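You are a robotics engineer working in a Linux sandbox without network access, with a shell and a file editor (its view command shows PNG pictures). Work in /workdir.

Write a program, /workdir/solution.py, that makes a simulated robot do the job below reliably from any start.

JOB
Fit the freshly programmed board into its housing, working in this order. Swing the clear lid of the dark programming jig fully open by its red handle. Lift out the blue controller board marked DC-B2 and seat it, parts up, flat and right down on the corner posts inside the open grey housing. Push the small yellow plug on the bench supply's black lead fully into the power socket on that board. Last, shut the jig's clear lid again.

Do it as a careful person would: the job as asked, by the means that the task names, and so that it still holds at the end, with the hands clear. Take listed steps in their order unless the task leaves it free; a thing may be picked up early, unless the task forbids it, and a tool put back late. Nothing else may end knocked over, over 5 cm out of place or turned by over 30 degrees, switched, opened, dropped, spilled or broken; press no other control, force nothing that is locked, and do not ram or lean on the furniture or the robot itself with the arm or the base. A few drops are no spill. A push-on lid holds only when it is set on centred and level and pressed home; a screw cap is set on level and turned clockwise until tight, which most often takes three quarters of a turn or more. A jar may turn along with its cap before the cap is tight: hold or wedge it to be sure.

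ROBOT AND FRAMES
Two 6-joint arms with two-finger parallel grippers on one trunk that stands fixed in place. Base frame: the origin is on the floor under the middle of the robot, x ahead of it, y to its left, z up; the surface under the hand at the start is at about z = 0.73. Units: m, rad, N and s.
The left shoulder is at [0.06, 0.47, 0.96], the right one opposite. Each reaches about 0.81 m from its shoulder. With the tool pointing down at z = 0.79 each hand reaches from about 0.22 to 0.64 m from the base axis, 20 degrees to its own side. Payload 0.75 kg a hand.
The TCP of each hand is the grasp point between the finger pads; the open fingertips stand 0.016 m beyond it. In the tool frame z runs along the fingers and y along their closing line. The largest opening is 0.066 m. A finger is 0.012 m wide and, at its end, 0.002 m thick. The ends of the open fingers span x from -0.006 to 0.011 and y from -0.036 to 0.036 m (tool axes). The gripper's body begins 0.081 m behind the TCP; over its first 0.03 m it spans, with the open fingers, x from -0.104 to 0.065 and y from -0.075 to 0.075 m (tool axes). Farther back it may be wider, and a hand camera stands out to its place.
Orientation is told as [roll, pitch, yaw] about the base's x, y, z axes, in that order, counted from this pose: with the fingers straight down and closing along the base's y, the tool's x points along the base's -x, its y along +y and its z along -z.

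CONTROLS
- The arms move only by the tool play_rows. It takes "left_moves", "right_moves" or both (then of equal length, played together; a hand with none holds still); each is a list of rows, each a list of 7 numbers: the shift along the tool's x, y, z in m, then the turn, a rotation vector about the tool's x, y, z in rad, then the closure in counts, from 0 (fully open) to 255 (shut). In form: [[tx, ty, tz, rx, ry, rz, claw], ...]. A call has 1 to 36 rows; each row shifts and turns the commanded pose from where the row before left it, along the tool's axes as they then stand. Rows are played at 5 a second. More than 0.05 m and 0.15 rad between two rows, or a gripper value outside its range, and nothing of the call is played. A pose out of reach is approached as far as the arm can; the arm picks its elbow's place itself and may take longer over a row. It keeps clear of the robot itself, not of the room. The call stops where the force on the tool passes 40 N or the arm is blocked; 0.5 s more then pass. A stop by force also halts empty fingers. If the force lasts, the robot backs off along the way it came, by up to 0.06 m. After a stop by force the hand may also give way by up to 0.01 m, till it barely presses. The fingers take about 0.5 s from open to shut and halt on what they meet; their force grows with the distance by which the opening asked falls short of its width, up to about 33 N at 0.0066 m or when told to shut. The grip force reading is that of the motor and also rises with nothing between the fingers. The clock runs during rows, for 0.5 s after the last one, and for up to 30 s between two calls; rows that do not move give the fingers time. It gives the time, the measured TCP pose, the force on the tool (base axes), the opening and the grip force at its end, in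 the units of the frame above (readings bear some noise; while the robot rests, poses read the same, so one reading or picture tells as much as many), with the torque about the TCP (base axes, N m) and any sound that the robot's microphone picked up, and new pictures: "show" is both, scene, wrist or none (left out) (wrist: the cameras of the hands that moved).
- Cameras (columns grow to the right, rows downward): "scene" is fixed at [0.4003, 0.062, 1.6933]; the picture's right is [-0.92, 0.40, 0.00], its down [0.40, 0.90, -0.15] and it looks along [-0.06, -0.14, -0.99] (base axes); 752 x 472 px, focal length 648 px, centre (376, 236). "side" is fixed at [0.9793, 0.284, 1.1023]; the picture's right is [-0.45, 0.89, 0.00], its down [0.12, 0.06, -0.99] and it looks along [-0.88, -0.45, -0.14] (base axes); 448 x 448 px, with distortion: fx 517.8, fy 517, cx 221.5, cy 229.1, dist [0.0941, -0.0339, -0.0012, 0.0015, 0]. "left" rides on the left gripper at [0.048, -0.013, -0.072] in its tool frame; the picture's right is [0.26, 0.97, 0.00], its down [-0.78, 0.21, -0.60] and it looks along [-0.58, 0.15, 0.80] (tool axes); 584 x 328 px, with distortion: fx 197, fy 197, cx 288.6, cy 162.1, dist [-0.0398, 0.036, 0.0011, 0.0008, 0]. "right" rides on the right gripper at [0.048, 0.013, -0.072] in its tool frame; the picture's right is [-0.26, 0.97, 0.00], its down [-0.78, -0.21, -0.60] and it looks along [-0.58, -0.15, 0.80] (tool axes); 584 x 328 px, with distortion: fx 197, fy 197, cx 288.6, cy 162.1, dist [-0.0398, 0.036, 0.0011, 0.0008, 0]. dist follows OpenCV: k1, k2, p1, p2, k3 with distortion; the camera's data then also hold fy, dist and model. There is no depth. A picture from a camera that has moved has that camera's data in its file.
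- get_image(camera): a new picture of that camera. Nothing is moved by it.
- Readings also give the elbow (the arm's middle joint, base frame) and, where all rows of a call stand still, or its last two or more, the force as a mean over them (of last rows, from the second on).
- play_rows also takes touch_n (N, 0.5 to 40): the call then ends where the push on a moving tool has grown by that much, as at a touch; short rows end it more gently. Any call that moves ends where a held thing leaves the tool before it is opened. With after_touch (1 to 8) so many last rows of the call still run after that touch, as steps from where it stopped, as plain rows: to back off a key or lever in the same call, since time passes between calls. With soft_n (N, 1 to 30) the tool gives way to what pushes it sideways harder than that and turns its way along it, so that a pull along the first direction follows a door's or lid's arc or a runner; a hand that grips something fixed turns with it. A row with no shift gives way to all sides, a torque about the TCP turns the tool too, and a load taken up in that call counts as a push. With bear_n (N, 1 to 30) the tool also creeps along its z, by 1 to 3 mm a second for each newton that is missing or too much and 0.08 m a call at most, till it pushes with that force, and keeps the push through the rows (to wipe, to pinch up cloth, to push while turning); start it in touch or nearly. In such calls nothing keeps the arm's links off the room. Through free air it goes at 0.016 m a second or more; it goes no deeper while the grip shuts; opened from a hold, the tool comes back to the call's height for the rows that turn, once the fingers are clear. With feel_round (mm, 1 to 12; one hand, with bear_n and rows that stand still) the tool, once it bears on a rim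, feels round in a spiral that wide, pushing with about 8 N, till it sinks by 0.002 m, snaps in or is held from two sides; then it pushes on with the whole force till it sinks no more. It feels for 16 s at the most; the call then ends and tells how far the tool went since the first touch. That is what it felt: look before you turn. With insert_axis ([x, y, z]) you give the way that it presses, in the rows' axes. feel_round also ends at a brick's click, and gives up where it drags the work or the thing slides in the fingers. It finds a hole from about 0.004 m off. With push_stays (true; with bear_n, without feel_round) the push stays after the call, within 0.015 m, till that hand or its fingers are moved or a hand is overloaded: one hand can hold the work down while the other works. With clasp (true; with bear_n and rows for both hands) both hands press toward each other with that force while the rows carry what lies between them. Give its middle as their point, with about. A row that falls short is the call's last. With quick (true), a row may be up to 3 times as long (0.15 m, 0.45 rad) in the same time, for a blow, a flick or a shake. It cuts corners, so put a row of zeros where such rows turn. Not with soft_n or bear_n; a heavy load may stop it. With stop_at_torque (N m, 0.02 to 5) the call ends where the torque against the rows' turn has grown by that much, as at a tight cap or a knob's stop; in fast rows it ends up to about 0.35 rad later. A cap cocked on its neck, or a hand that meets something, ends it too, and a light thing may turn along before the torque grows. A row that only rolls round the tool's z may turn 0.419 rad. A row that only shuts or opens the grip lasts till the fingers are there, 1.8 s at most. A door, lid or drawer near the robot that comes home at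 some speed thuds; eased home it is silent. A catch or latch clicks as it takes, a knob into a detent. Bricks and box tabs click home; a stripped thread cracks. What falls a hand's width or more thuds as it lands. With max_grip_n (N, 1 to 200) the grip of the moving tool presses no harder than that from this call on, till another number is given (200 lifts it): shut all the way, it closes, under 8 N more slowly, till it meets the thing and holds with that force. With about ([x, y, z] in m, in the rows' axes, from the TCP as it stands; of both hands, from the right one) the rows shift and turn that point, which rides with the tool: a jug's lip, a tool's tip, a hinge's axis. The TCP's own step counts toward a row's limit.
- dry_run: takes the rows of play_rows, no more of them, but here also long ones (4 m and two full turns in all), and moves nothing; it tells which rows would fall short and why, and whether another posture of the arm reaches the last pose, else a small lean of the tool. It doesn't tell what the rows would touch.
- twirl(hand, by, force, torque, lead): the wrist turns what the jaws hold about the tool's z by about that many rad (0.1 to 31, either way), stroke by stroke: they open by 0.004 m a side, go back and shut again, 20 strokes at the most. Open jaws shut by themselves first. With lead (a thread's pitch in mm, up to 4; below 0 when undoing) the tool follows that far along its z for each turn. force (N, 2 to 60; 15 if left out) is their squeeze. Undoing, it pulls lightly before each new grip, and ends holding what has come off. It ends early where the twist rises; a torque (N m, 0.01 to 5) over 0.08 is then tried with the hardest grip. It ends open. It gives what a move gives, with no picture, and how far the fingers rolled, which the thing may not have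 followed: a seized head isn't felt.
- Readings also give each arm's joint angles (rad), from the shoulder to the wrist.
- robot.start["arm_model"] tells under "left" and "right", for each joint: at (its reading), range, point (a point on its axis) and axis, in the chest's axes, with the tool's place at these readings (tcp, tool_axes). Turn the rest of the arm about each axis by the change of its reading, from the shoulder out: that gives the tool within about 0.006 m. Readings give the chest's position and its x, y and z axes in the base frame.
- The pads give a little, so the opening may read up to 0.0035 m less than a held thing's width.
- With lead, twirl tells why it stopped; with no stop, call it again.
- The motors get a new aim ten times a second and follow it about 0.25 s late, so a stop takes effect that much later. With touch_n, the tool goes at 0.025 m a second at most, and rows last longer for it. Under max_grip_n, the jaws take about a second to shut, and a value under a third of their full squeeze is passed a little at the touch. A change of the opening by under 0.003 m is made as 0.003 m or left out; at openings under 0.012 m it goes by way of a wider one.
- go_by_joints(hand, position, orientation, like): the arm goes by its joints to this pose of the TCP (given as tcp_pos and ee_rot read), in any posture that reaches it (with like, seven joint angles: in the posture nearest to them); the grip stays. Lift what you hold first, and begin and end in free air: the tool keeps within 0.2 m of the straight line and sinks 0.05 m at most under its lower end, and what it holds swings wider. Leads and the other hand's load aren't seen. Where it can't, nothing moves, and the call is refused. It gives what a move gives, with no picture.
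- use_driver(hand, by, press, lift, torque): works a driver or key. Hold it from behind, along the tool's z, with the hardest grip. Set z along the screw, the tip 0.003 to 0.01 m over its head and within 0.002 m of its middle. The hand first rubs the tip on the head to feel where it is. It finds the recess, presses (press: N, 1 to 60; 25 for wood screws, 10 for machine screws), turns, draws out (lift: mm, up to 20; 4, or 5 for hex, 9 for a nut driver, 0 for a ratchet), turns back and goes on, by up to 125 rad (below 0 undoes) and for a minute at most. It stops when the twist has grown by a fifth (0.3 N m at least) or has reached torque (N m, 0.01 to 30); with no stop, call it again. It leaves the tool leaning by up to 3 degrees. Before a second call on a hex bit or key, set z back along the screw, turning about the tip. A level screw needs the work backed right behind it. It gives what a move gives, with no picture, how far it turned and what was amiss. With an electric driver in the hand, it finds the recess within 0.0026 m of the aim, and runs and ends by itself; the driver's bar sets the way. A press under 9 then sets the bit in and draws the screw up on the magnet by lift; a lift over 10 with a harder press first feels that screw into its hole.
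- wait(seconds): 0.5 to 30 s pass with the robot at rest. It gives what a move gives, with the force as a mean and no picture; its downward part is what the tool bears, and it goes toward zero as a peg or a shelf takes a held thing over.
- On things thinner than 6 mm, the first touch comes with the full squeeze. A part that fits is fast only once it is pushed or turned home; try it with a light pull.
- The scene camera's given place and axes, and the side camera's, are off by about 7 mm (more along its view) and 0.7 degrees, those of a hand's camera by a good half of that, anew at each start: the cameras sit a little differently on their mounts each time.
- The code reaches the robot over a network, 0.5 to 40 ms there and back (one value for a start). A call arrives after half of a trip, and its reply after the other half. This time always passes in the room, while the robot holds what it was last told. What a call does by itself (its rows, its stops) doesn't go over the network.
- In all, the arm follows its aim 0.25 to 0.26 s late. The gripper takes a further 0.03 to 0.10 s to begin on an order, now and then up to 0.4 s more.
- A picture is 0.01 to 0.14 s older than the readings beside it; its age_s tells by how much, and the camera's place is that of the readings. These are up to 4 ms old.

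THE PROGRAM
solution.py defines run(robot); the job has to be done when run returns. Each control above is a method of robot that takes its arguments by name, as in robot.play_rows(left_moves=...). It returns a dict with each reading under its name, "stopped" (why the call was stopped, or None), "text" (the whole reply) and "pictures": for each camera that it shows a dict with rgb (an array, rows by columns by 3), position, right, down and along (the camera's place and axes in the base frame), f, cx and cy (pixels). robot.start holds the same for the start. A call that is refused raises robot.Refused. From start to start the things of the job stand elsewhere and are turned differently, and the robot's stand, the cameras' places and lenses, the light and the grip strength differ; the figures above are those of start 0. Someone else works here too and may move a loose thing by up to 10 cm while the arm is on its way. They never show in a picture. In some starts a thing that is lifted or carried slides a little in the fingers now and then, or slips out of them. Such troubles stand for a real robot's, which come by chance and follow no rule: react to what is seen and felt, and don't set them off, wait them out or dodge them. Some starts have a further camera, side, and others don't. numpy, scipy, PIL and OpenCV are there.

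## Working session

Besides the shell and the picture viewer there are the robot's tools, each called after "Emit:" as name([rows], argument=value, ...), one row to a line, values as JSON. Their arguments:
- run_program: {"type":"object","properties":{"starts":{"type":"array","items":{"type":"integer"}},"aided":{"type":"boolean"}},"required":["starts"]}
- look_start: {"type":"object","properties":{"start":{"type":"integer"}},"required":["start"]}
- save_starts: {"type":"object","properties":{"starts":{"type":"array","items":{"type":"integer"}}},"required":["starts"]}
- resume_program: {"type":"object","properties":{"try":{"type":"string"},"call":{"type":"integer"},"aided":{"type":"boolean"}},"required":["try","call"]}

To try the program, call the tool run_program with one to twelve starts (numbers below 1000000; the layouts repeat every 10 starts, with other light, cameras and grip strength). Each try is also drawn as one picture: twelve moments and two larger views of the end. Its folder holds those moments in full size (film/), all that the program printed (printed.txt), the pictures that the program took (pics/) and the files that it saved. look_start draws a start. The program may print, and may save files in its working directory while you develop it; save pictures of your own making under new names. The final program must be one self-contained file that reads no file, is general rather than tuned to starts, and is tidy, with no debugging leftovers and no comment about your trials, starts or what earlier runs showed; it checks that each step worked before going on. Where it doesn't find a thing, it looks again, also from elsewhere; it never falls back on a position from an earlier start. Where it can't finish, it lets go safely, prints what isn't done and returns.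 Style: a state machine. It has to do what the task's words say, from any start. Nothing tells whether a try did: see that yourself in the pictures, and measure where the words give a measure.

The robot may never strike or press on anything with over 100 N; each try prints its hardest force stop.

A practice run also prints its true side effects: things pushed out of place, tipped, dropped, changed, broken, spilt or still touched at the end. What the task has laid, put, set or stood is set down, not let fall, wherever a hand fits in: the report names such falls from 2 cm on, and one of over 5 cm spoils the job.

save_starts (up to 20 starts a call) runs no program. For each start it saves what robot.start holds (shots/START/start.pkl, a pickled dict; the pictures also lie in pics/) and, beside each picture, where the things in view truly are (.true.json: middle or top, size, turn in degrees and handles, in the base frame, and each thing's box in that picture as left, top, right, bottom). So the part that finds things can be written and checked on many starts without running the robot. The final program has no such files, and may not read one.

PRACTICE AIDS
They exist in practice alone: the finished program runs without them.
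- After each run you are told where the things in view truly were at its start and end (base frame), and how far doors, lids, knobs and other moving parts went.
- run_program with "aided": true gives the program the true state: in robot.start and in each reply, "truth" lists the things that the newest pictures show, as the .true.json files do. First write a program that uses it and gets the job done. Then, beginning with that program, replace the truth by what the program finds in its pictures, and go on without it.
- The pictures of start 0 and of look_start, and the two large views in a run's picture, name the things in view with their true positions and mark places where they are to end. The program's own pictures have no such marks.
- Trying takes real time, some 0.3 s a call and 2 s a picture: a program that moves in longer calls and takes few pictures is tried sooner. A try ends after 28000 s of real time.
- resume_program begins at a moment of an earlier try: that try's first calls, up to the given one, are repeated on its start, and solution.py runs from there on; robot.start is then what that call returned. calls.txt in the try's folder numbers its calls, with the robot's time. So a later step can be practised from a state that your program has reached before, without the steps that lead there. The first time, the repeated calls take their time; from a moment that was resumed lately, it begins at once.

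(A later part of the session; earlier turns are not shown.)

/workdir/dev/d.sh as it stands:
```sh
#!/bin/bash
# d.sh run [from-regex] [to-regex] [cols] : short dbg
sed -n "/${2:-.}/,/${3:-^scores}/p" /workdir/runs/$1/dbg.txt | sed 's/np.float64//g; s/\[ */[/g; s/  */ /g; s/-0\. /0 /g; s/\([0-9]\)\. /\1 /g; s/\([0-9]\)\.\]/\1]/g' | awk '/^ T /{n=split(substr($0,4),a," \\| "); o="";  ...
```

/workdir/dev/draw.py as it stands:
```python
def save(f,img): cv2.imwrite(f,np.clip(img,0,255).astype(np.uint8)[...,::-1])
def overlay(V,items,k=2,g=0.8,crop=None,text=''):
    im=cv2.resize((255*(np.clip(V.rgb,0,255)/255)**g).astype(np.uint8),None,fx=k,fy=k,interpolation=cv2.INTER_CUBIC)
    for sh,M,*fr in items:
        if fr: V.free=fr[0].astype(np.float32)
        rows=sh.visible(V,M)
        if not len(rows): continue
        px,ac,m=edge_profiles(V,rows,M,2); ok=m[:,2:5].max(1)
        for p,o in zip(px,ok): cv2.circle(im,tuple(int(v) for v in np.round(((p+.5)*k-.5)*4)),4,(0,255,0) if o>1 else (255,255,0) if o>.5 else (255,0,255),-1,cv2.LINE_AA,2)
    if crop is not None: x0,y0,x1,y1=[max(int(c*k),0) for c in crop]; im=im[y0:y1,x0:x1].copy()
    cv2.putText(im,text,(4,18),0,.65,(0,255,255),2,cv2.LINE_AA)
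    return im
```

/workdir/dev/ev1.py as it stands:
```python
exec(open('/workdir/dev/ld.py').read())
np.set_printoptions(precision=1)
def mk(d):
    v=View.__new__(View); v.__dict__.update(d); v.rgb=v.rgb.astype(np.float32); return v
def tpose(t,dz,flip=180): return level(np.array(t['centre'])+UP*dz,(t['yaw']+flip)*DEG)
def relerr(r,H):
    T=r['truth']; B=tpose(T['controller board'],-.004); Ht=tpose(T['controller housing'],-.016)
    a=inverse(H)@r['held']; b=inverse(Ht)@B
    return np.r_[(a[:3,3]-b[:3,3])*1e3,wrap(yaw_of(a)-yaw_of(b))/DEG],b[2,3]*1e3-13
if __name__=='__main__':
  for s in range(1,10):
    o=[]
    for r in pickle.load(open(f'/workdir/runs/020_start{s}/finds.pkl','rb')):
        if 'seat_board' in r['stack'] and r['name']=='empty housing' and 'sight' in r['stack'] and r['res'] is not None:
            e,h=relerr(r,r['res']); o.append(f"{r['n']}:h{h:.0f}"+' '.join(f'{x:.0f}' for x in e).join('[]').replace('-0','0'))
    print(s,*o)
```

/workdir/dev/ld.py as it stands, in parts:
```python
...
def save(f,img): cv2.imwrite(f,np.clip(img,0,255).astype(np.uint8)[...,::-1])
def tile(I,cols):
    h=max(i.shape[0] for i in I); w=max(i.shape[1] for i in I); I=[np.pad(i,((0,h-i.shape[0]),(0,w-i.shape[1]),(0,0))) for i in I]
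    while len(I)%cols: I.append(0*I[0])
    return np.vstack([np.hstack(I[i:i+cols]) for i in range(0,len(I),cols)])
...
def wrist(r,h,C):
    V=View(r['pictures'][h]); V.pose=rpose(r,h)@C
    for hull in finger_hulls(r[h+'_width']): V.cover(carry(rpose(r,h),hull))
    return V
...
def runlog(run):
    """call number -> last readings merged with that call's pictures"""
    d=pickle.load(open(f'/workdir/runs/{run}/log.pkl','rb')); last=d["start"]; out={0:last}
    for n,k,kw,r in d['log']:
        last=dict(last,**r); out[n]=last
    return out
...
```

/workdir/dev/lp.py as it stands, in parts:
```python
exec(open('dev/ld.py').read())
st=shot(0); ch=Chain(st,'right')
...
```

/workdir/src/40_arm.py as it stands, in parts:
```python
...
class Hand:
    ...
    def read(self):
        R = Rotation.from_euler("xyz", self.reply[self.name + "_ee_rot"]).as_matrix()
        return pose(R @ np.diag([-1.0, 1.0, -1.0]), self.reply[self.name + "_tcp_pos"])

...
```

View /workdir/view/a.png

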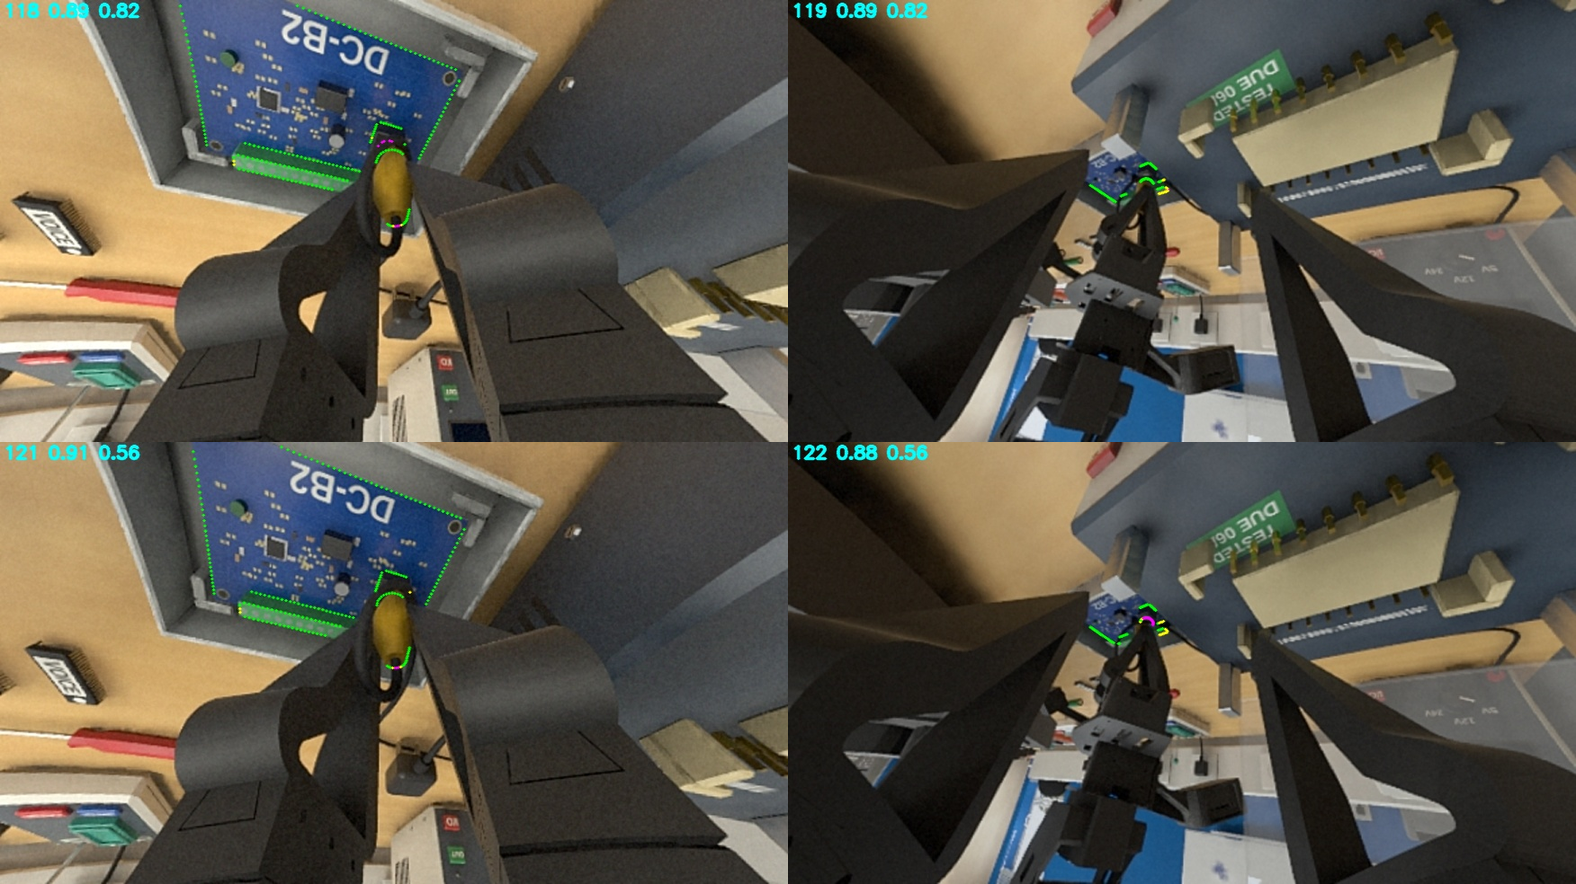

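```bash
cd /workdir && cat > dev/z.py <<'E'
# z.py run k half n:cam:x:y ...   zoomed crops of raw pictures
exec(open('dev/ld.py').read())
L=runlog(sys.argv[1]); k=float(sys.argv[2]); h=int(sys.argv[3]); I=[]
for a in sys.argv[4:]:
    n,x,y=map(int,a.split(':')); p=list(L[n]['pictures'].values())[0]; im=np.pad(np.asarray(p['rgb'],np.float32),((h,h),(h,h),(0,0)))[y:y+2*h,x:x+2*h]
    im=cv2.resize((255*(im/255)**.6).astype(np.uint8),None,fx=k,fy=k,interpolation=cv2.INTER_CUBIC); cv2.putText(im,str(n),(4,18),0,.6,(0,255,255),2); I.append(im)
save('view/a.png',tile(I,4))
E
python3 dev/z.py 023_start53 5 36 118:290:130 119:266:135 121:290:130 122:266:135
for d in runs/021_* runs/023_*; do echo "$(basename $d) $(grep -m4 plugerr $d/dbg.txt | sed 's/\[/ /g; s/\]/ /g' | awk '{printf "err(%5.1f %5.1f %5.1f) ", $2,$3,$4; x=$12-$2; z=$14-$4} END{printf " true held %5.1f %5.1f",x,z}') $(grep -B1 -m1 '== push_plug' $d/dbg.txt | head -1 | sed 's/.*miss \(\[[^]]*\]\).*/\1/')"; done
```

```text
021_start33 err( -1.2  -1.2   0.5) err(  0.0  -1.3   0.4) err( -0.3  -1.1  -0.8) err(  0.5  -1.7  -0.8)  true held   0.0   3.2 [-0.5  0.2 -3.4]
021_start35 err( -1.4  -1.1   0.6) err( -1.1  -0.1   0.3) err( -0.8  -0.3   0.7) err( -1.7  -0.1   0.9)  true held  -1.1   3.5 [-0.8 -1.  -4.8]
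021_start36 err( -1.9   0.4   2.1) err( -1.1  -0.5   1.0) err( -1.4  -0.3   1.0) err( -1.1  -0.6   0.6)  true held  -1.5   1.1 [ 0.3 -1.1 -5.6]
021_start41 err( -1.8  -1.8   1.4) err( -0.1  -1.5   0.3) err( -1.2  -1.4   0.3) err( -0.4  -2.2   0.4)  true held  -3.2   1.1 [-0.   0.1 -4.4]
023_start50 err( -1.2  -1.5   1.3) err( -0.5  -1.2   0.6) err( -0.7  -1.1   1.4) err( -0.5  -0.8   0.7)  true held   0.4   0.9 [-0.1 -1.  -4.7]
023_start52 err(  2.8  -2.0  -2.5) err(  1.7  -0.7  -3.5) err(  2.2  -1.3  -2.1) err(  2.4  -1.6  -1.9)  true held  -2.6   2.8 [-0.9  0.3 -2.1]
023_start53 err(  1.4   0.4  -0.6) err(  1.3  -0.9  -1.1) err(  1.5   0.7  -0.7) err(  3.4  -0.2  -3.0)  true held  -3.6   4.7 [ 0.  -1.1 -0.6]
023_start54 err(  1.8  -1.5  -2.2) err(  1.6  -1.1  -2.4) err(  2.0  -0.9  -2.8) err(  2.2  -0.7  -3.3)  true held   0.4   1.3 [ 0.2 -0.  -1.1]
023_start56 err(  0.8  -0.9  -0.2) err( -0.6  -1.2   0.4) err( -0.6  -0.9   0.2) err( -0.3  -0.3   0.2)  true held  -1.5   3.0 [-1.  -1.3 -5.1]
023_start57 err( -1.2  -0.9   0.9) err( -0.8  -0.5   0.3) err( -0.5   0.2  -0.4) err( -0.0   0.5  -0.4)  true held  -1.7   2.7 [-0.3 -0.1 -3.4]
023_start58 err(  0.9  -1.2  -1.3) err(  0.2  -0.8  -0.7) err(  0.0  -0.4  -1.0) err(  0.7  -0.1  -1.2)  true held  -1.0   3.0 [ 0.4  1.1 -3.4]
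023_start59 err(  3.7  -1.7  -1.0) err(  3.7  -0.7  -1.6) err(  3.0  -0.6  -0.8) err(  2.8   0.1  -0.9)  true held  -5.5   2.1 [-0.1  0.2 -3.8]
```

View /workdir/view/a.png

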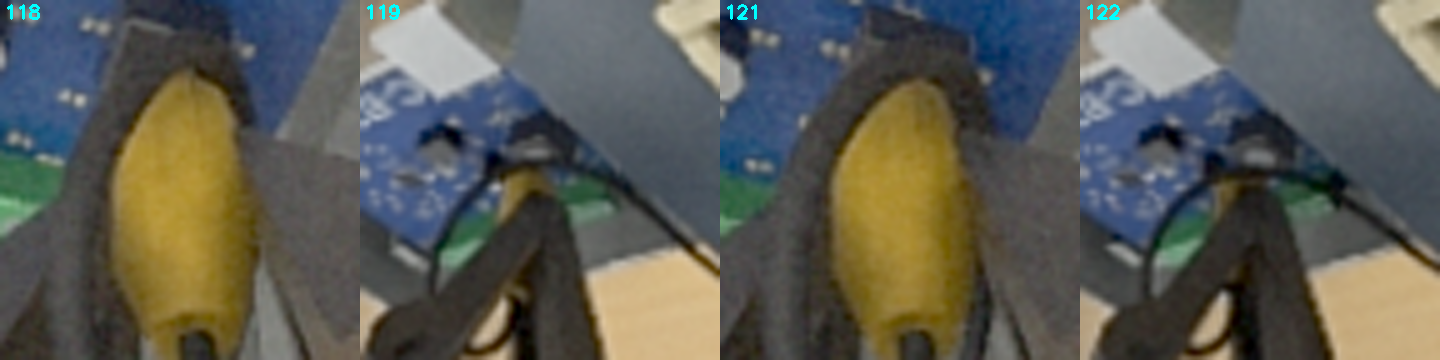

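```bash
cd /workdir && cat dev/replay.py dev/ev2.py; dev/d.sh 023_start56 '== push_plug' '== check_plug' 130 | grep -v agree | cut -c1-110; dev/d.sh 023_start54 '== push_plug' '== check_plug' 130 | grep  'plugerr\|==\|F\[' | cut -c1-110; dev/d.sh 023_start54 '== open_lid' '^12 ' 200; tail -3 runs/023_start53/calls.txt | cut -c1-200; sed -n 190,196p runs/023_start53/calls.txt | cut -c1-250
```

```text
"""replay.py run srcdir : replays a logged run offline, records the inputs of find() with the truth"""
import sys,glob,pickle,copy
RUN,srcdir=sys.argv[1:3]
for _f in sorted(glob.glob(srcdir+'/*.py')): exec(compile(open(_f).read(),_f,'exec'))
def dbg(*a): pass
d=pickle.load(open(f'/workdir/runs/{RUN}/log.pkl','rb'))
class Fake:
    Refused=KeyError
    def __init__(s): s.start=d['start']; s.i=0; s.truth={}
    def __getattr__(s,k):
        def f(**kw):
            n,kk,kw0,r=d['log'][s.i]; s.i+=1
            assert kk==k,(n,k,kk)
            for t in r.get('truth') or []:
                if 'centre' in t: s.truth[t['name']]=t
            return r
        return f
rob=Fake(); job=Job(rob); rec=[]; names={id(v):k for k,v in job.shapes.items()}
_find=find
def find(view,shape,guess,reach,turns,spread,least):
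    r=_find(view,shape,guess,reach,turns,spread,least)
    import inspect
    st=[f.function for f in inspect.stack()[1:5]]
    rec.append(dict(n=rob.i,name=names[id(shape)],view=dict(copy.deepcopy(view.__dict__),rgb=view.rgb.astype(np.uint8)),guess=guess,reach=reach,spread=spread,least=least,res=r,stack=st,wb=dict(last),
        truth=copy.deepcopy(rob.truth),held=None if job.held is None or job.hand is None else job.hand.pose@job.held))
    return r
_wb=job.watch_board; last={}
def wb(view,name): last['free']=view.free.copy(); last['name']=name; return _wb(view,name)
job.watch_board=wb
try: job.run()
except AssertionError as e: print('diverged',e)
pickle.dump(rec,open(f'/workdir/runs/{RUN}/finds.pkl','wb')); print(RUN,len(rec),rob.i,len(d['log']))
exec(open('/workdir/dev/ev1.py').read().split("if __name__")[0])
def ring(shape,c,r,tone,n=8):
    for angle in np.arange(n)*2*np.pi/n:
        out,side=turn(UP*angle)[:,:2].T
        shape.edge(c+r*out-.2*r*side,c+r*out+.2*r*side,-out,tone,UP)
def holes(sh):
    for c in grid([-.0455,.0455],[-.0307,.0307],[0]): ring(sh,c,.0029,-2.5*BLUER)
    return sh
RS=[r for s in range(1,10) for r in pickle.load(open(f'/workdir/runs/020_start{s}/finds.pkl','rb')) if 'seat_board' in r['stack'] and r['name']=='empty housing' and 'sight' in r['stack'] and r['res'] is not None and r.update(s=s) is None]
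def ev(B,S,H,tag,keep=False):
    E=[]
    for r in RS:
        if r['s']==6 and 120<r['n']<140: continue
        v=mk(r['view']); full=v.free; v.free=r['wb']['free']
        T,m=track([v],B if r['wb']['name']=='board' or keep else S,r['held'],[.003]*3+[.05]*3,(4,3,2,2))
        v.free=full; Hh,mh=track([v],H,r['res'],[.01]*3+[.05]*3,(4,3,2,2))
        e,h=relerr(dict(r,held=T),Hh); E.append([h,*e,m,mh,tilt_of(inverse(Hh)@T)/DEG-r['truth']['controller board']['tilt']])
    E=np.array(E)
    for lo,hi in((0,15),(15,35),(35,55),(55,99)):
        k=(E[:,0]>lo)&(E[:,0]<=hi); print(tag,hi,k.sum(),'mean',E[k,1:5].mean(0),'sd',E[k,1:5].std(0),'score',(E[k,5:7].mean(0)*100).round())
if __name__=='__main__':
    ev(board_shape(),seated_shape(),housing_shape(True),'old')
    ev(holes(board_shape()),holes(seated_shape()),housing_shape(True),'holes')
== push_plug 132 lid 95
133 r at [474.9 -81.4 780.2] miss [-0.2 -0.1 0.4] 0.2 F[0.3 0.3 -4 ] read [-3.4 -5.2 11.7] w12.5 s0.545
134 r at [474.9 -81.5 780.2] miss [-0.2 0 0.4] 0.7 F[0.3 0.4 -6 ] read [-3.1 -4.5 13.2] w12.5 s0.545
135 r at [474.8 -81.5 780.2] miss [-0.1 0 0.4] 1.1 F[0.4 0.5 -8 ] read [-5 -7.6 17.1] w12.5 s0.545
136 r at [474.7 -81.5 780.1] miss [0 0 0.5] 1.8 F[0.5 0.6 -10 ] read [5.5 2.9 22.8] w12.5 s0.545
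137 r at [474.6 -81.1 779.9] miss [0.1 -0.4 0.7] 2.1 F[0.6 0.8 -12 ] read [-4.5 -9.7 23 ] w12.5 s0.545
138 r at [474.3 -81.1 779.5] miss [0.4 -0.4 1.1] 2.5 F[0.8 0.7 -14 ] read [5.7 1.7 26.6] w12.5 s0.545
139 r at [473.8 -81 778.1] miss [0.9 -0.5 2.5] 3.0 F[1.2 0.6 -16 ] read [1.1 -0.9 29 ] w12.3 s0.544
141 r at [472.5 -81.4 794.3] miss [1 0.7 3 ] 0.2 w12.2 
== aim_plug 141 lid 95
 choice [-20] 0.03 0.0s
142 r at [473 -82.1 814.7] miss [0.7 -0.7 -0.2] 0.1 w12.2 
 choice [(-98.2939467842755), 35, 0.22] 0.29 0.1s
143 l at [505.8 52.3 880.1] miss [1.5 -1.5 4.1] 0.6 w65.7 
 T | brd 446,-117,747 y-136 t0 | hou 446,-119,746 y-136 t0 | jig 563,28,788 y-137 t0 | lid 95.0 | plg 469,-97,
 plugerr [1 -1.2 -0.4] foot [0.3 -1 37 ] tilt 2/2 held [-0.5 -0.2 4.4]
146 r at [473 -83.4 792.8] miss [-0.4 1 -0.6] 0.3 w12.2 
 T | plg 469,-96,786 y-27 t2
 plugerr [1.4 -2 -1 ] foot [-0.5 -0.3 13.5] tilt 2/2 held [0.3 -0.3 3.5]
149 r at [472.3 -82.3 785.4] miss [-0.6 0.4 -0.3] 0.2 w12.2 
 T | plg 469,-96,778 y-27 t4
 plugerr [1.1 -1.2 -0.5] foot [0.7 -1.1 6 ] tilt 2/4 held [0.3 -0.3 3.5]
152 r at [472.5 -82.6 783.8] miss [-0.7 0.7 0.3] 0.1 w12.2 
 T | plg 469,-97,777 y-27 t2
 plugerr [1.7 -0.9 -0.7] foot [0.2 -1.3 4.8] tilt 1/2 held [0.5 -0.2 3.3]
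155 r at [470.2 -81.7 783.4] miss [1.4 -0.2 0.8] 0.1 w12.2 
156 r at [471 -81.9 784.1] miss [0.6 0 0.1] 0.2 w12.2 
157 r at [471.6 -81.7 779.6] miss [0 -0.2 -3.4] 0.2 F[0 0 -0.5] read [-8.8 -7.4 7.8] w12.2 s0.549
== push_plug 157 lid 95
158 r at [471.9 -81.3 779.3] miss [-0.3 -0.4 -0.7] 0.4 F[0.3 0.3 -4 ] read [-3 -4.5 11.1] w12.2 s0.549
159 r at [471.8 -81.2 779.1] miss [-0.2 -0.5 -0.5] 1.0 F[0.3 0.2 -6 ] read [-9.3 -11 15.5] w12.2 s0.549
160 r at [471.9 -81.3 779.1] miss [-0.3 -0.4 -0.5] 1.3 F[0.3 0.1 -8 ] read [-10.1 -11.7 17.3] w12.2 s0.549
161 r at [471.7 -81.4 778.8] miss [-0.1 -0.3 -0.2] 1.9 F[0.3 0 -10 ] read [-1.7 -1.7 21.9] w12.2 s0.550
 ! 162 play_rows None [('heard', 'snap')]
162 r at [471.7 -81.7 777.9] miss [-0.1 0 0.7] 2.4 F[0.4 0 -12 ] read [-3.5 -5.9 24.9] w12.2 s0.550
165 r grip (0.026,) w26.2 0.1
166 r at [459.7 -78.1 844.8] miss [0.6 1.1 1.9] 0.3 w26.2 
== check_plug 166 lid 95
== push_plug 127 lid 95
128 r at [391.4 -99.1 782.5] miss [0.5 0.3 -0.4] 0.7 F[0.3 0.3 -4 ] read [1.5 1.6 12.2] w12.4 s0.474
129 r at [391.4 -98.4 782.4] miss [0.5 -0.4 -0.3] 1.0 F[0.6 0.6 -6 ] read [-0.9 1.3 15.9] w12.4 s0.474
130 r at [391.9 -98.1 782.2] miss [0 -0.7 -0.1] 1.3 F[1 0.5 -8 ] read [3.1 5.2 18.1] w12.4 s0.474
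131 r at [391.8 -98.8 781.5] miss [0.1 0 0.6] 2.0 F[1.2 0.3 -10 ] read [1.2 2.1 20.7] w12.4 s0.474
132 r at [391.7 -99 781.1] miss [0.2 0.2 1 ] 2.2 F[1.3 0.5 -12 ] read [2.3 2.8 23.9] w12.2 s0.474
133 r at [391.7 -99.1 780.8] miss [0.2 0.3 1.3] 2.5 F[1.6 0.7 -14 ] read [-1.5 -3.2 26.6] w12.2 s0.474
134 r at [391.6 -99.2 780.1] miss [0.3 0.4 2 ] 2.9 F[1.8 1 -16 ] read [-2 -5.5 28 ] w12.2 s0.474
== aim_plug 136 lid 95
 plugerr [-1.7 -0.7 0.9] foot [-1.6 2.8 41.3] tilt 4/2 held [-1.3 0.1 3.8]
 plugerr [-1.4 -0.2 1.8] foot [-0.7 -0.2 14.3] tilt 1/2 held [-1.7 -0.1 4 ]
 plugerr [-0.6 -0.2 0.9] foot [0.5 0.9 5.4] tilt 0/1 held [-1.6 0 3.9]
 plugerr [-0.5 0 0 ] foot [-1.3 0 4.5] tilt 3/1 held [-1 -0.4 3.1]
152 r at [396.1 -99.7 781.6] miss [0 -0.5 -4.2] 0.2 F[0 0 -0.5] read [-7 -9.1 10.7] w12.2 s0.475
== push_plug 152 lid 95
153 r at [396.2 -99.6 781.5] miss [-0.1 -0.1 -0.9] 0.5 F[0.3 0.3 -4 ] read [-2.9 -6.4 11.6] w12.2 s0.475
154 r at [396 -99.4 781.3] miss [0.1 -0.3 -0.7] 0.4 F[0.4 0.4 -6 ] read [-3.3 -5.8 14.9] w12.2 s0.475
155 r at [396 -99.7 780.5] miss [0.1 0 0.1] 0.9 F[0.5 0.4 -8 ] read [2.5 1.9 19.8] w12.2 s0.475
== check_plug 159 lid 95
== open_lid 4 lid 0
 choice ['right', 1, 43] 0.15 1.1s
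 choice [-110, 60] 6.55 0.2s
5 l at [432.8 86.1 926.9] miss [4.5 1.4 3.1] 0.9 w65.9 
 T | brd 484,39,823 y-135 t0 | hou 375,-120,746 y-135 t0 | jig 491,32,788 y-135 t0 | lid -0.0 | plg 433,-291,748 y-3 t0
 agree l [486.4 37.6 730 ] y44.5 t0.0 twist [1.6 1 0.2] shift [4.8 1.6 -5.2]
7 l grip (0,) w0.0 25.6
8 l at [434.7 151.2 876.1] miss [0.4 4.3 -0.7] 1.0 w0.0 
 ! 9 play_rows stopped in row 8 (left hand): the force on the tool passed its limit at 45 N (the readings are from after the stop); the commanded pose is now the measured one []
9 l at [449.1 114.2 819.6] miss [7.6 -5.9 3.8] 1.3 w0.0 
10 l at [453.3 112.3 821.5] miss [3.4 -4 1.9] 0.8 w0.0 
11 l at [455.4 112 821.8] miss [1.3 -3.7 1.6] 0.5 w0.0 
12 l at [456.9 111.7 821.9] miss [-0.2 -3.4 1.5] 0.6 w0.0 
203 370.5 s play_rows
204 372.2 s play_rows
205 372.2 s get_image
190 338.5 s play_rows
191 342.2 s play_rows
192 343.7 s play_rows
193 344.8 s play_rows
194 345.6 s go_by_joints
195 350.1 s play_rows
196 353.6 s play_rows
```

```bash
cd /workdir && python3 - <<'E'
import pickle
d=pickle.load(open('runs/023_start53/log.pkl','rb'))
for n,k,kw,r in d['log']:
    if 191<=n<=193: print(n,k,list(kw),len(list(kw.values())[0]),r['text'][:420].replace('\n',' | '),'\n')
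d=pickle.load(open('runs/023_start54/log.pkl','rb'))
for n,k,kw,r in d['log']:
    if 8<=n<=13: print(n,r['left_joint angles'],r['left_wrist_force'],r['left_torque'],r['left_elbow'])
print(d['start']['arm_model']['left']['range'])
E
ls runs/023_start54/film runs/023_start54/pics | head -20; grep -h "^8 l\|^9 l\|^10 l" runs/023_start5[08]/dbg.txt
```

```text
191 play_rows ['right_moves'] 16 clock: 342.2 | left_tcp_pos: [0.4188, -0.0144, 0.8585] | left_ee_rot: [-0.033, -0.417, -1.904] | left_wrist_force: [-1.2, 1.9, -0.4] | left_torque: [-0.01, -0.01, -0.02] | left_width: 0.0657 | left_grip_force: 0.0 | left_joint angles: [0.808, 0.904, 0.0, 0.859, 0.408, 1.237, -1.211] | left_elbow: [0.248, 0.2731, 1.0991] | right_tcp_pos: [0.3642, -0.1325, 0.8156] | right_ee_rot: [-0.046, -0.138, -1.227] | right_wrist_force: [-6.3, -7.4, 0. 

192 play_rows ['left_moves'] 23 clock: 343.7 | left_tcp_pos: [0.4005, -0.0223, 0.8579] | left_ee_rot: [-0.082, -0.34, -1.728] | left_wrist_force: [19.7, -21.4, -4.4] | left_torque: [-0.15, 0.04, 0.02] | left_width: 0.0657 | left_grip_force: 0.0 | left_joint angles: [0.864, 0.888, 0.0, 0.874, 0.33, 1.236, -0.967] | left_elbow: [0.236, 0.2638, 1.1031] | left hand out of reach, approached as far as the arm can: row 4 (row 4: the arm would meet the other arm; short by 0 

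193 play_rows ['right_moves'] 5 clock: 344.8 | left_tcp_pos: [0.3999, -0.022, 0.8588] | left_ee_rot: [-0.082, -0.34, -1.73] | left_wrist_force: [20.0, -23.2, -2.7] | left_torque: [0.12, 0.27, -0.08] | left_width: 0.0657 | left_grip_force: 0.1 | left_joint angles: [0.864, 0.885, 0.0, 0.878, 0.33, 1.236, -0.967] | left_elbow: [0.2349, 0.265, 1.1042] | right_tcp_pos: [0.3629, -0.1337, 0.8259] | right_ee_rot: [-0.054, -0.14, -1.225] | right_wrist_force: [-0.9, -1.8, -7.8] | r 

8 [0.485, 0.368, 0.0, 2.149, 2.046, 0.67, -2.506] [2.5, 0.7, 4.7] [-0.26, 0.0, -0.23] [0.2049, 0.3942, 1.2179]
9 [0.56, 0.585, 0.0, 2.011, 2.208, 0.661, -2.632] [9.2, -7.7, -10.0] [-0.04, 0.03, 0.1] [0.242, 0.356, 1.1769]
10 [0.564, 0.583, 0.0, 1.998, 2.217, 0.648, -2.642] [-7.8, 9.6, 2.5] [-0.41, -0.11, -0.24] [0.2419, 0.3551, 1.1779]
11 [0.562, 0.588, 0.0, 1.993, 2.222, 0.651, -2.639] [-17.9, 18.1, 5.2] [-0.07, -0.08, -0.03] [0.243, 0.355, 1.1772]
12 [0.562, 0.59, 0.0, 1.99, 2.232, 0.649, -2.646] [-19.0, 19.5, 7.8] [0.01, -0.05, 0.06] [0.2429, 0.3551, 1.1758]
13 [0.567, 0.623, 0.0, 1.974, 2.262, 0.668, -2.683] [-13.1, 12.9, 6.9] [0.2, -0.07, 0.09] [0.249, 0.3501, 1.169]
[[-3.05433, 3.05433], [-1.81514, 1.22173], [0.0, 0.0], [0.03491, 3.10669], [-3.05433, 3.05433], [-1.8326, 2.19911], [-3.05433, 3.05433]]
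runs/023_start54/film:
00_0s.png
01_13s.png
02_39s.png
03_63s.png
04_86s.png
05_108s.png
06_141s.png
07_179s.png
08_229s.png
09_285s.png
10_338s.png
11_368s.png

runs/023_start54/pics:
000_left.json
000_left.png
000_right.json
000_right.png
000_scene.json
8 l at [423.  159.4 875.3] miss [2.3 0.9 0.2] 0.7  w0.0 
9 l at [445.  112.6 819.8] miss [2.5 0.7 3.7] 0.9  w0.0 
10 l at [448.3 113.3 824.3] miss [-0.8  0.  -0.8] 0.4  w0.0 
8 l at [427.3 159.7 878.6] miss [-1.8  3.6 -3.2] 0.6  w0.0 
9 l at [446.1 115.7 819.9] miss [1.4 0.6 3.5] 0.4  w0.0 
10 l at [448.6 117.  824.1] miss [-1.1 -0.7 -0.7] 0.3  w0.0 
```

View /workdir/runs/023_start54/film.png

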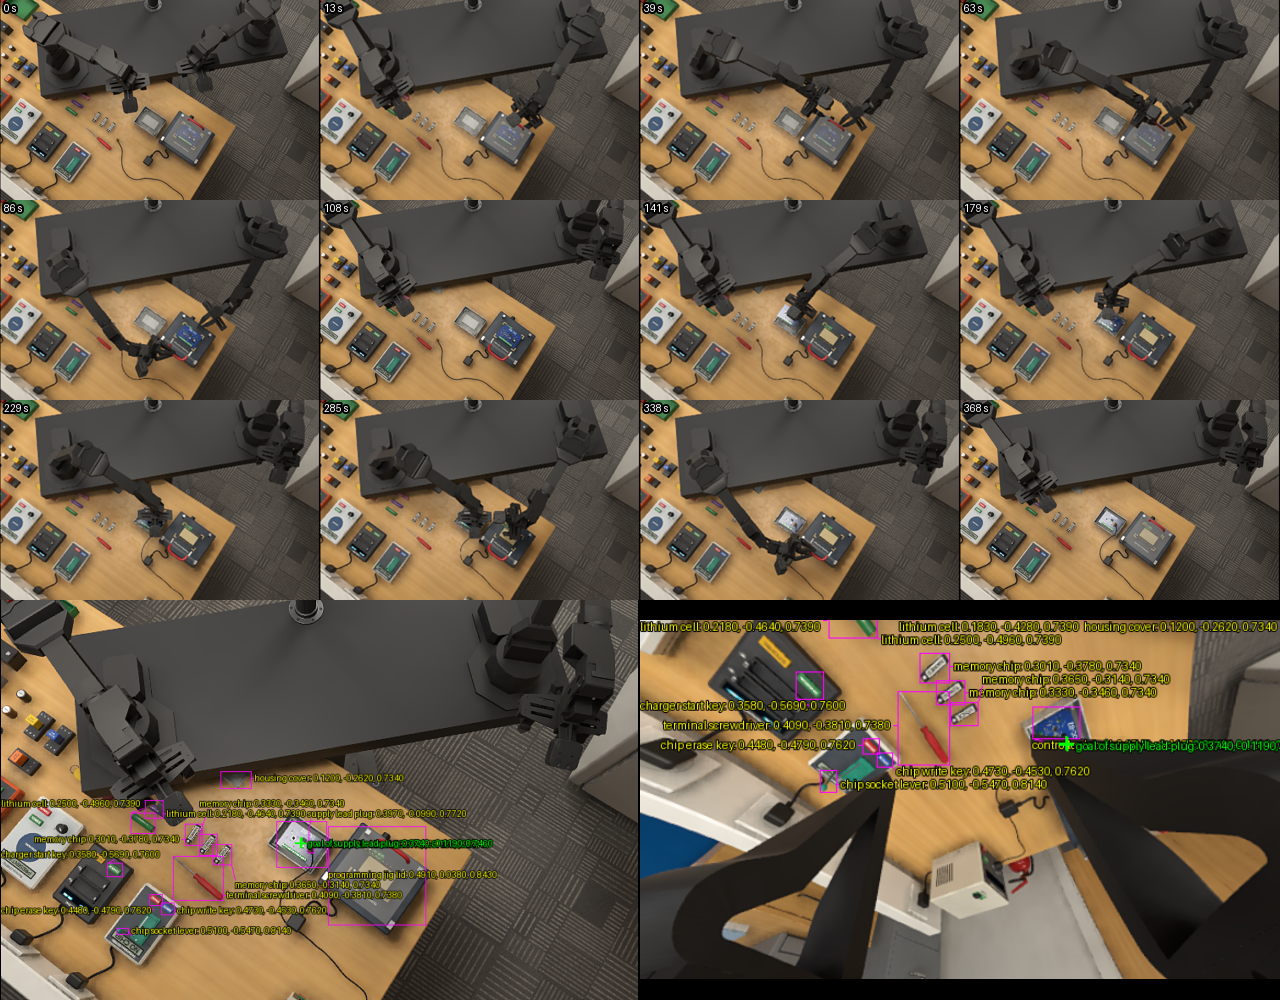

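```bash
cd /workdir && grep -h "^   choice \[-1\|^   agree l" runs/023_start5[0248]/dbg.txt | awk 'NR<40' | grep -A1 'choice \[-1[0-9]*, [0-9]*\]' | cut -c1-100; python3 - <<'E'
exec(open('dev/ld.py').read())
L=runlog('023_start54'); I=[]
for n,c,crop in ((6,'left',(150,0,450,200)),(16,'right',(150,0,450,200))):
    while not L[n].get('pictures') or c not in L[n]['pictures']: n+=1
    im=np.asarray(L[n]['pictures'][c]['rgb'],np.float32)[crop[1]:crop[3],crop[0]:crop[2]]
    I.append(cv2.resize((255*(im/255)**.6).astype(np.uint8),None,fx=2.6,fy=2.6,interpolation=cv2.INTER_CUBIC))
save('view/a.png',tile(I,2))
E
```

```text
   choice [-110, 60] 6.55 0.2s
   agree l [478.  43. 730.] y45.2 t0.0 twist [ 2.7 -1.5 -2.3] shift [-5.2  1.5 -4.7]
--
   choice [-110, 60] 6.57 0.2s
   agree l [513.4  68.4 730. ] y45.6 t0.0 twist [ 1.7 -0.1  1.3] shift [-5.3 -7.1 -4.7]
--
   choice [-110, 60] 6.55 0.2s
   agree l [486.4  37.6 730. ] y44.5 t0.0 twist [1.6 1.  0.2] shift [ 4.8  1.6 -5.2]
```

View /workdir/view/a.png

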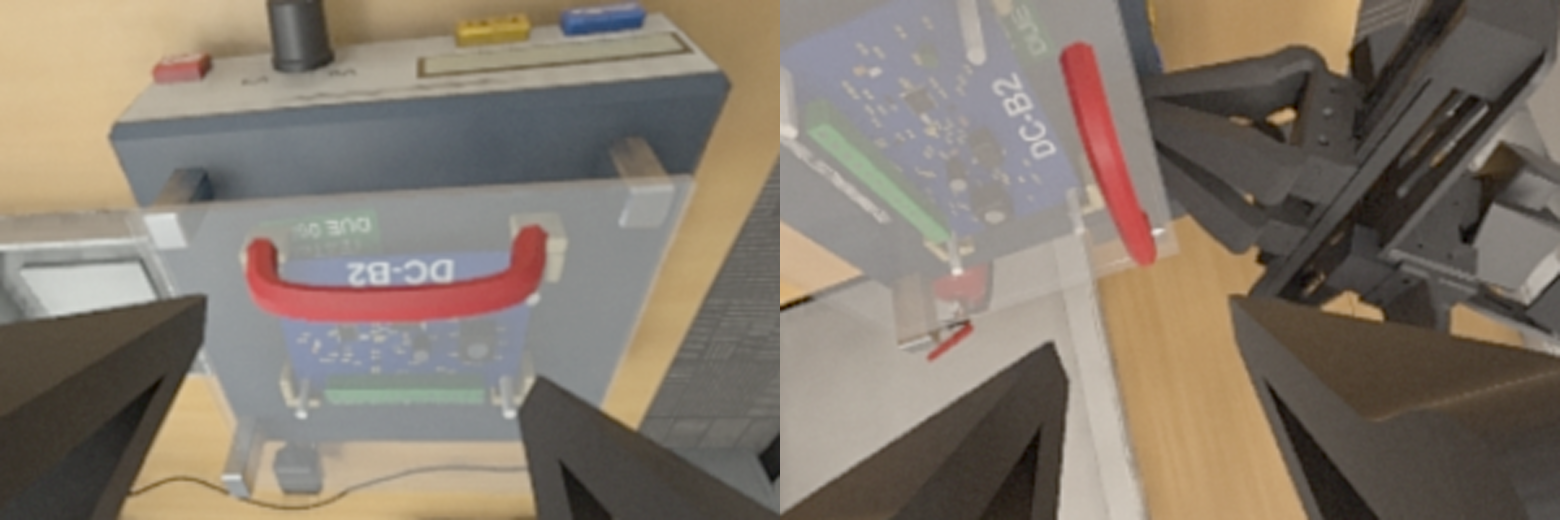

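```bash
cd /workdir && for d in runs/021_* runs/022_* runs/023_*; do echo "$(basename $d) $(grep -m1 'agree l' $d/dbg.txt | sed 's/.*twist//; s/  */ /g') $(grep -m2 ' l at.*F\[' $d/dbg.txt | sed 's/F\[[^]]*\]//; s/w0.0.*//; s/^[0-9]* l at \[[^ ]* *[^ ]* *\([^ ]*\) *\]/z\1/; s/  */ /g' | tr '\n' ' ')"; done
```

```text
021_start33  [-1.5 0.1 -0.9] shift [-3.6 -2.5 -0.7] z822.6 miss [ 0.4 3.8 -11.1] 1.4 read [-4. 5.9 16.4]  z822.8 miss [ 1.7 1.1 -0.2] 0.3 read [ 4.4 -4. 17.3]  
021_start35  [ 0.6 -1. 0.2] shift [-13.7 -3.9 -3.5] z819. miss [-1.7 0.5 -7.6] 0.9 read [-3.6 1.7 13.2]  z819. miss [2.5 0.5 0. ] 1.6 read [-2.6 -0.4 18.5]  
021_start36  [-4.9 1.7 5.3] shift [11.2 -2.2 3.3] z823.2 miss [ -1.6 3.3 -11.8] 1.2 read [-7.3 4.7 15.3]  z822.8 miss [1.5 0.4 0.4] 1.4 read [ 1.6 -0.2 16.9]  
021_start41  [ 0.9 -0.7 -0.7] shift [-1.2 3. -2.6] z819.3 miss [-2.4 1.2 -7.8] 0.9 read [-6. 4.4 14.1]  z819.1 miss [0.7 0.2 0.2] 1.0 read [ 1.8 -0.3 17.7]  
022_start36  [-4.9 1.6 5.3] shift [10.7 -2. 3.5] z823. miss [ -2. 4.2 -11.6] 1.3 read [-6.1 4.3 12.5]  z823.1 miss [ 1.3 0.2 -0.1] 1.4 read [-0.3 2.3 18.6]  
022_start42  [ 1.9 -0.3 0.7] shift [ 7.2 -3.6 -5.2] z816.9 miss [-1.9 0. -5.5] 0.8 read [-18.4 12.7 14. ]  z816.8 miss [ 0.2 -0.4 0.1] 1.2 read [-3.8 2.4 19. ]  
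022_start43  [-1.2 0.5 -0.5] shift [-11.9 -1.5 -0.9] z822.5 miss [ -1.5 1.8 -11.1] 1.1 read [-4.8 3.2 17.4]  z822.6 miss [ 0.5 0.1 -0.1] 0.3 read [ 1.8 -1.8 17.9]  
022_start46  [-5. 2. 5.6] shift [ -2. -10.6 4.3] z822. miss [ -1.4 1.3 -10.6] 1.0 read [-7.5 2.5 14.2]  z821.7 miss [ 1.5 -0.6 0.3] 1.9 read [-0.6 0.3 19.1]  
023_start50  [ 2.7 -1.5 -2.3] shift [-5.2 1.5 -4.7] z818.1 miss [-1.5 0.3 -6.6] 0.8 read [-7.3 5.5 12.7]  z818. miss [1.6 0.2 0.1] 1.1 read [-0.2 -1.1 16.5]  
023_start52  [ 1.7 -0.1 1.3] shift [-5.3 -7.1 -4.7] z817.4 miss [-2.2 0.9 -6. ] 0.7 read [-7.5 2.8 12.1]  z817.3 miss [1.8 0.4 0.1] 1.5 read [ 0.8 0.3 16.4]  
023_start53  [-1.3 -0.8 -0.2] shift [-4. 6.9 -0.9] z820.3 miss [-2. 0.3 -8.8] 0.8 read [-11.9 13. 17. ]  z820.2 miss [ 0.6 -0.8 0.1] 1.4 read [ 0.5 1.5 16.6]  
023_start54  [1.6 1. 0.2] shift [ 4.8 1.6 -5.2] z813.9 miss [-2.1 0.4 -2.5] 0.5 read [-13.1 12.9 6.9]  z812.7 miss [0.9 1.2 1.2] 1.2 read [-3. 4.1 13.5]  
023_start56  [-5.6 2.4 0.9] shift [ 1.7 27. 0.9] z823.1 miss [ -3.9 1.5 -11.7] 1.2 read [-8.1 5.2 13.8]  z823.3 miss [-0.2 -1.1 -0.2] 0.9 read [-1.4 0.5 16.4]  
023_start57  [ 0.3 -2.1 -2.9] shift [ 4.1 -11.8 -1.2] z824. miss [ -3.1 0.7 -12.6] 1.5 read [-5.8 2.7 20.3]  z824. miss [-0.2 -0.7 0. ] 0.6 read [-1. -1.4 18.6]  
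023_start58  [-2.1 1.2 -0. ] shift [-4.9 5.3 1.3] z819.1 miss [-0.3 1.6 -7.7] 0.9 read [-6.1 4.6 15.2]  z819.2 miss [ 1.3 0.1 -0.1] 1.0 read [-3.3 1.9 18. ]  
023_start59  [-1.3 -0. -1.9] shift [-3.1 1.3 -1. ] z805.1 miss [-30.8 -68.4 6.3] 25.4 read [ 3. -3. 6.5]  z780.7 miss [12.3 -6.8 24.4] 4.2 read [ 2.1 -1.4 4.9]  
```

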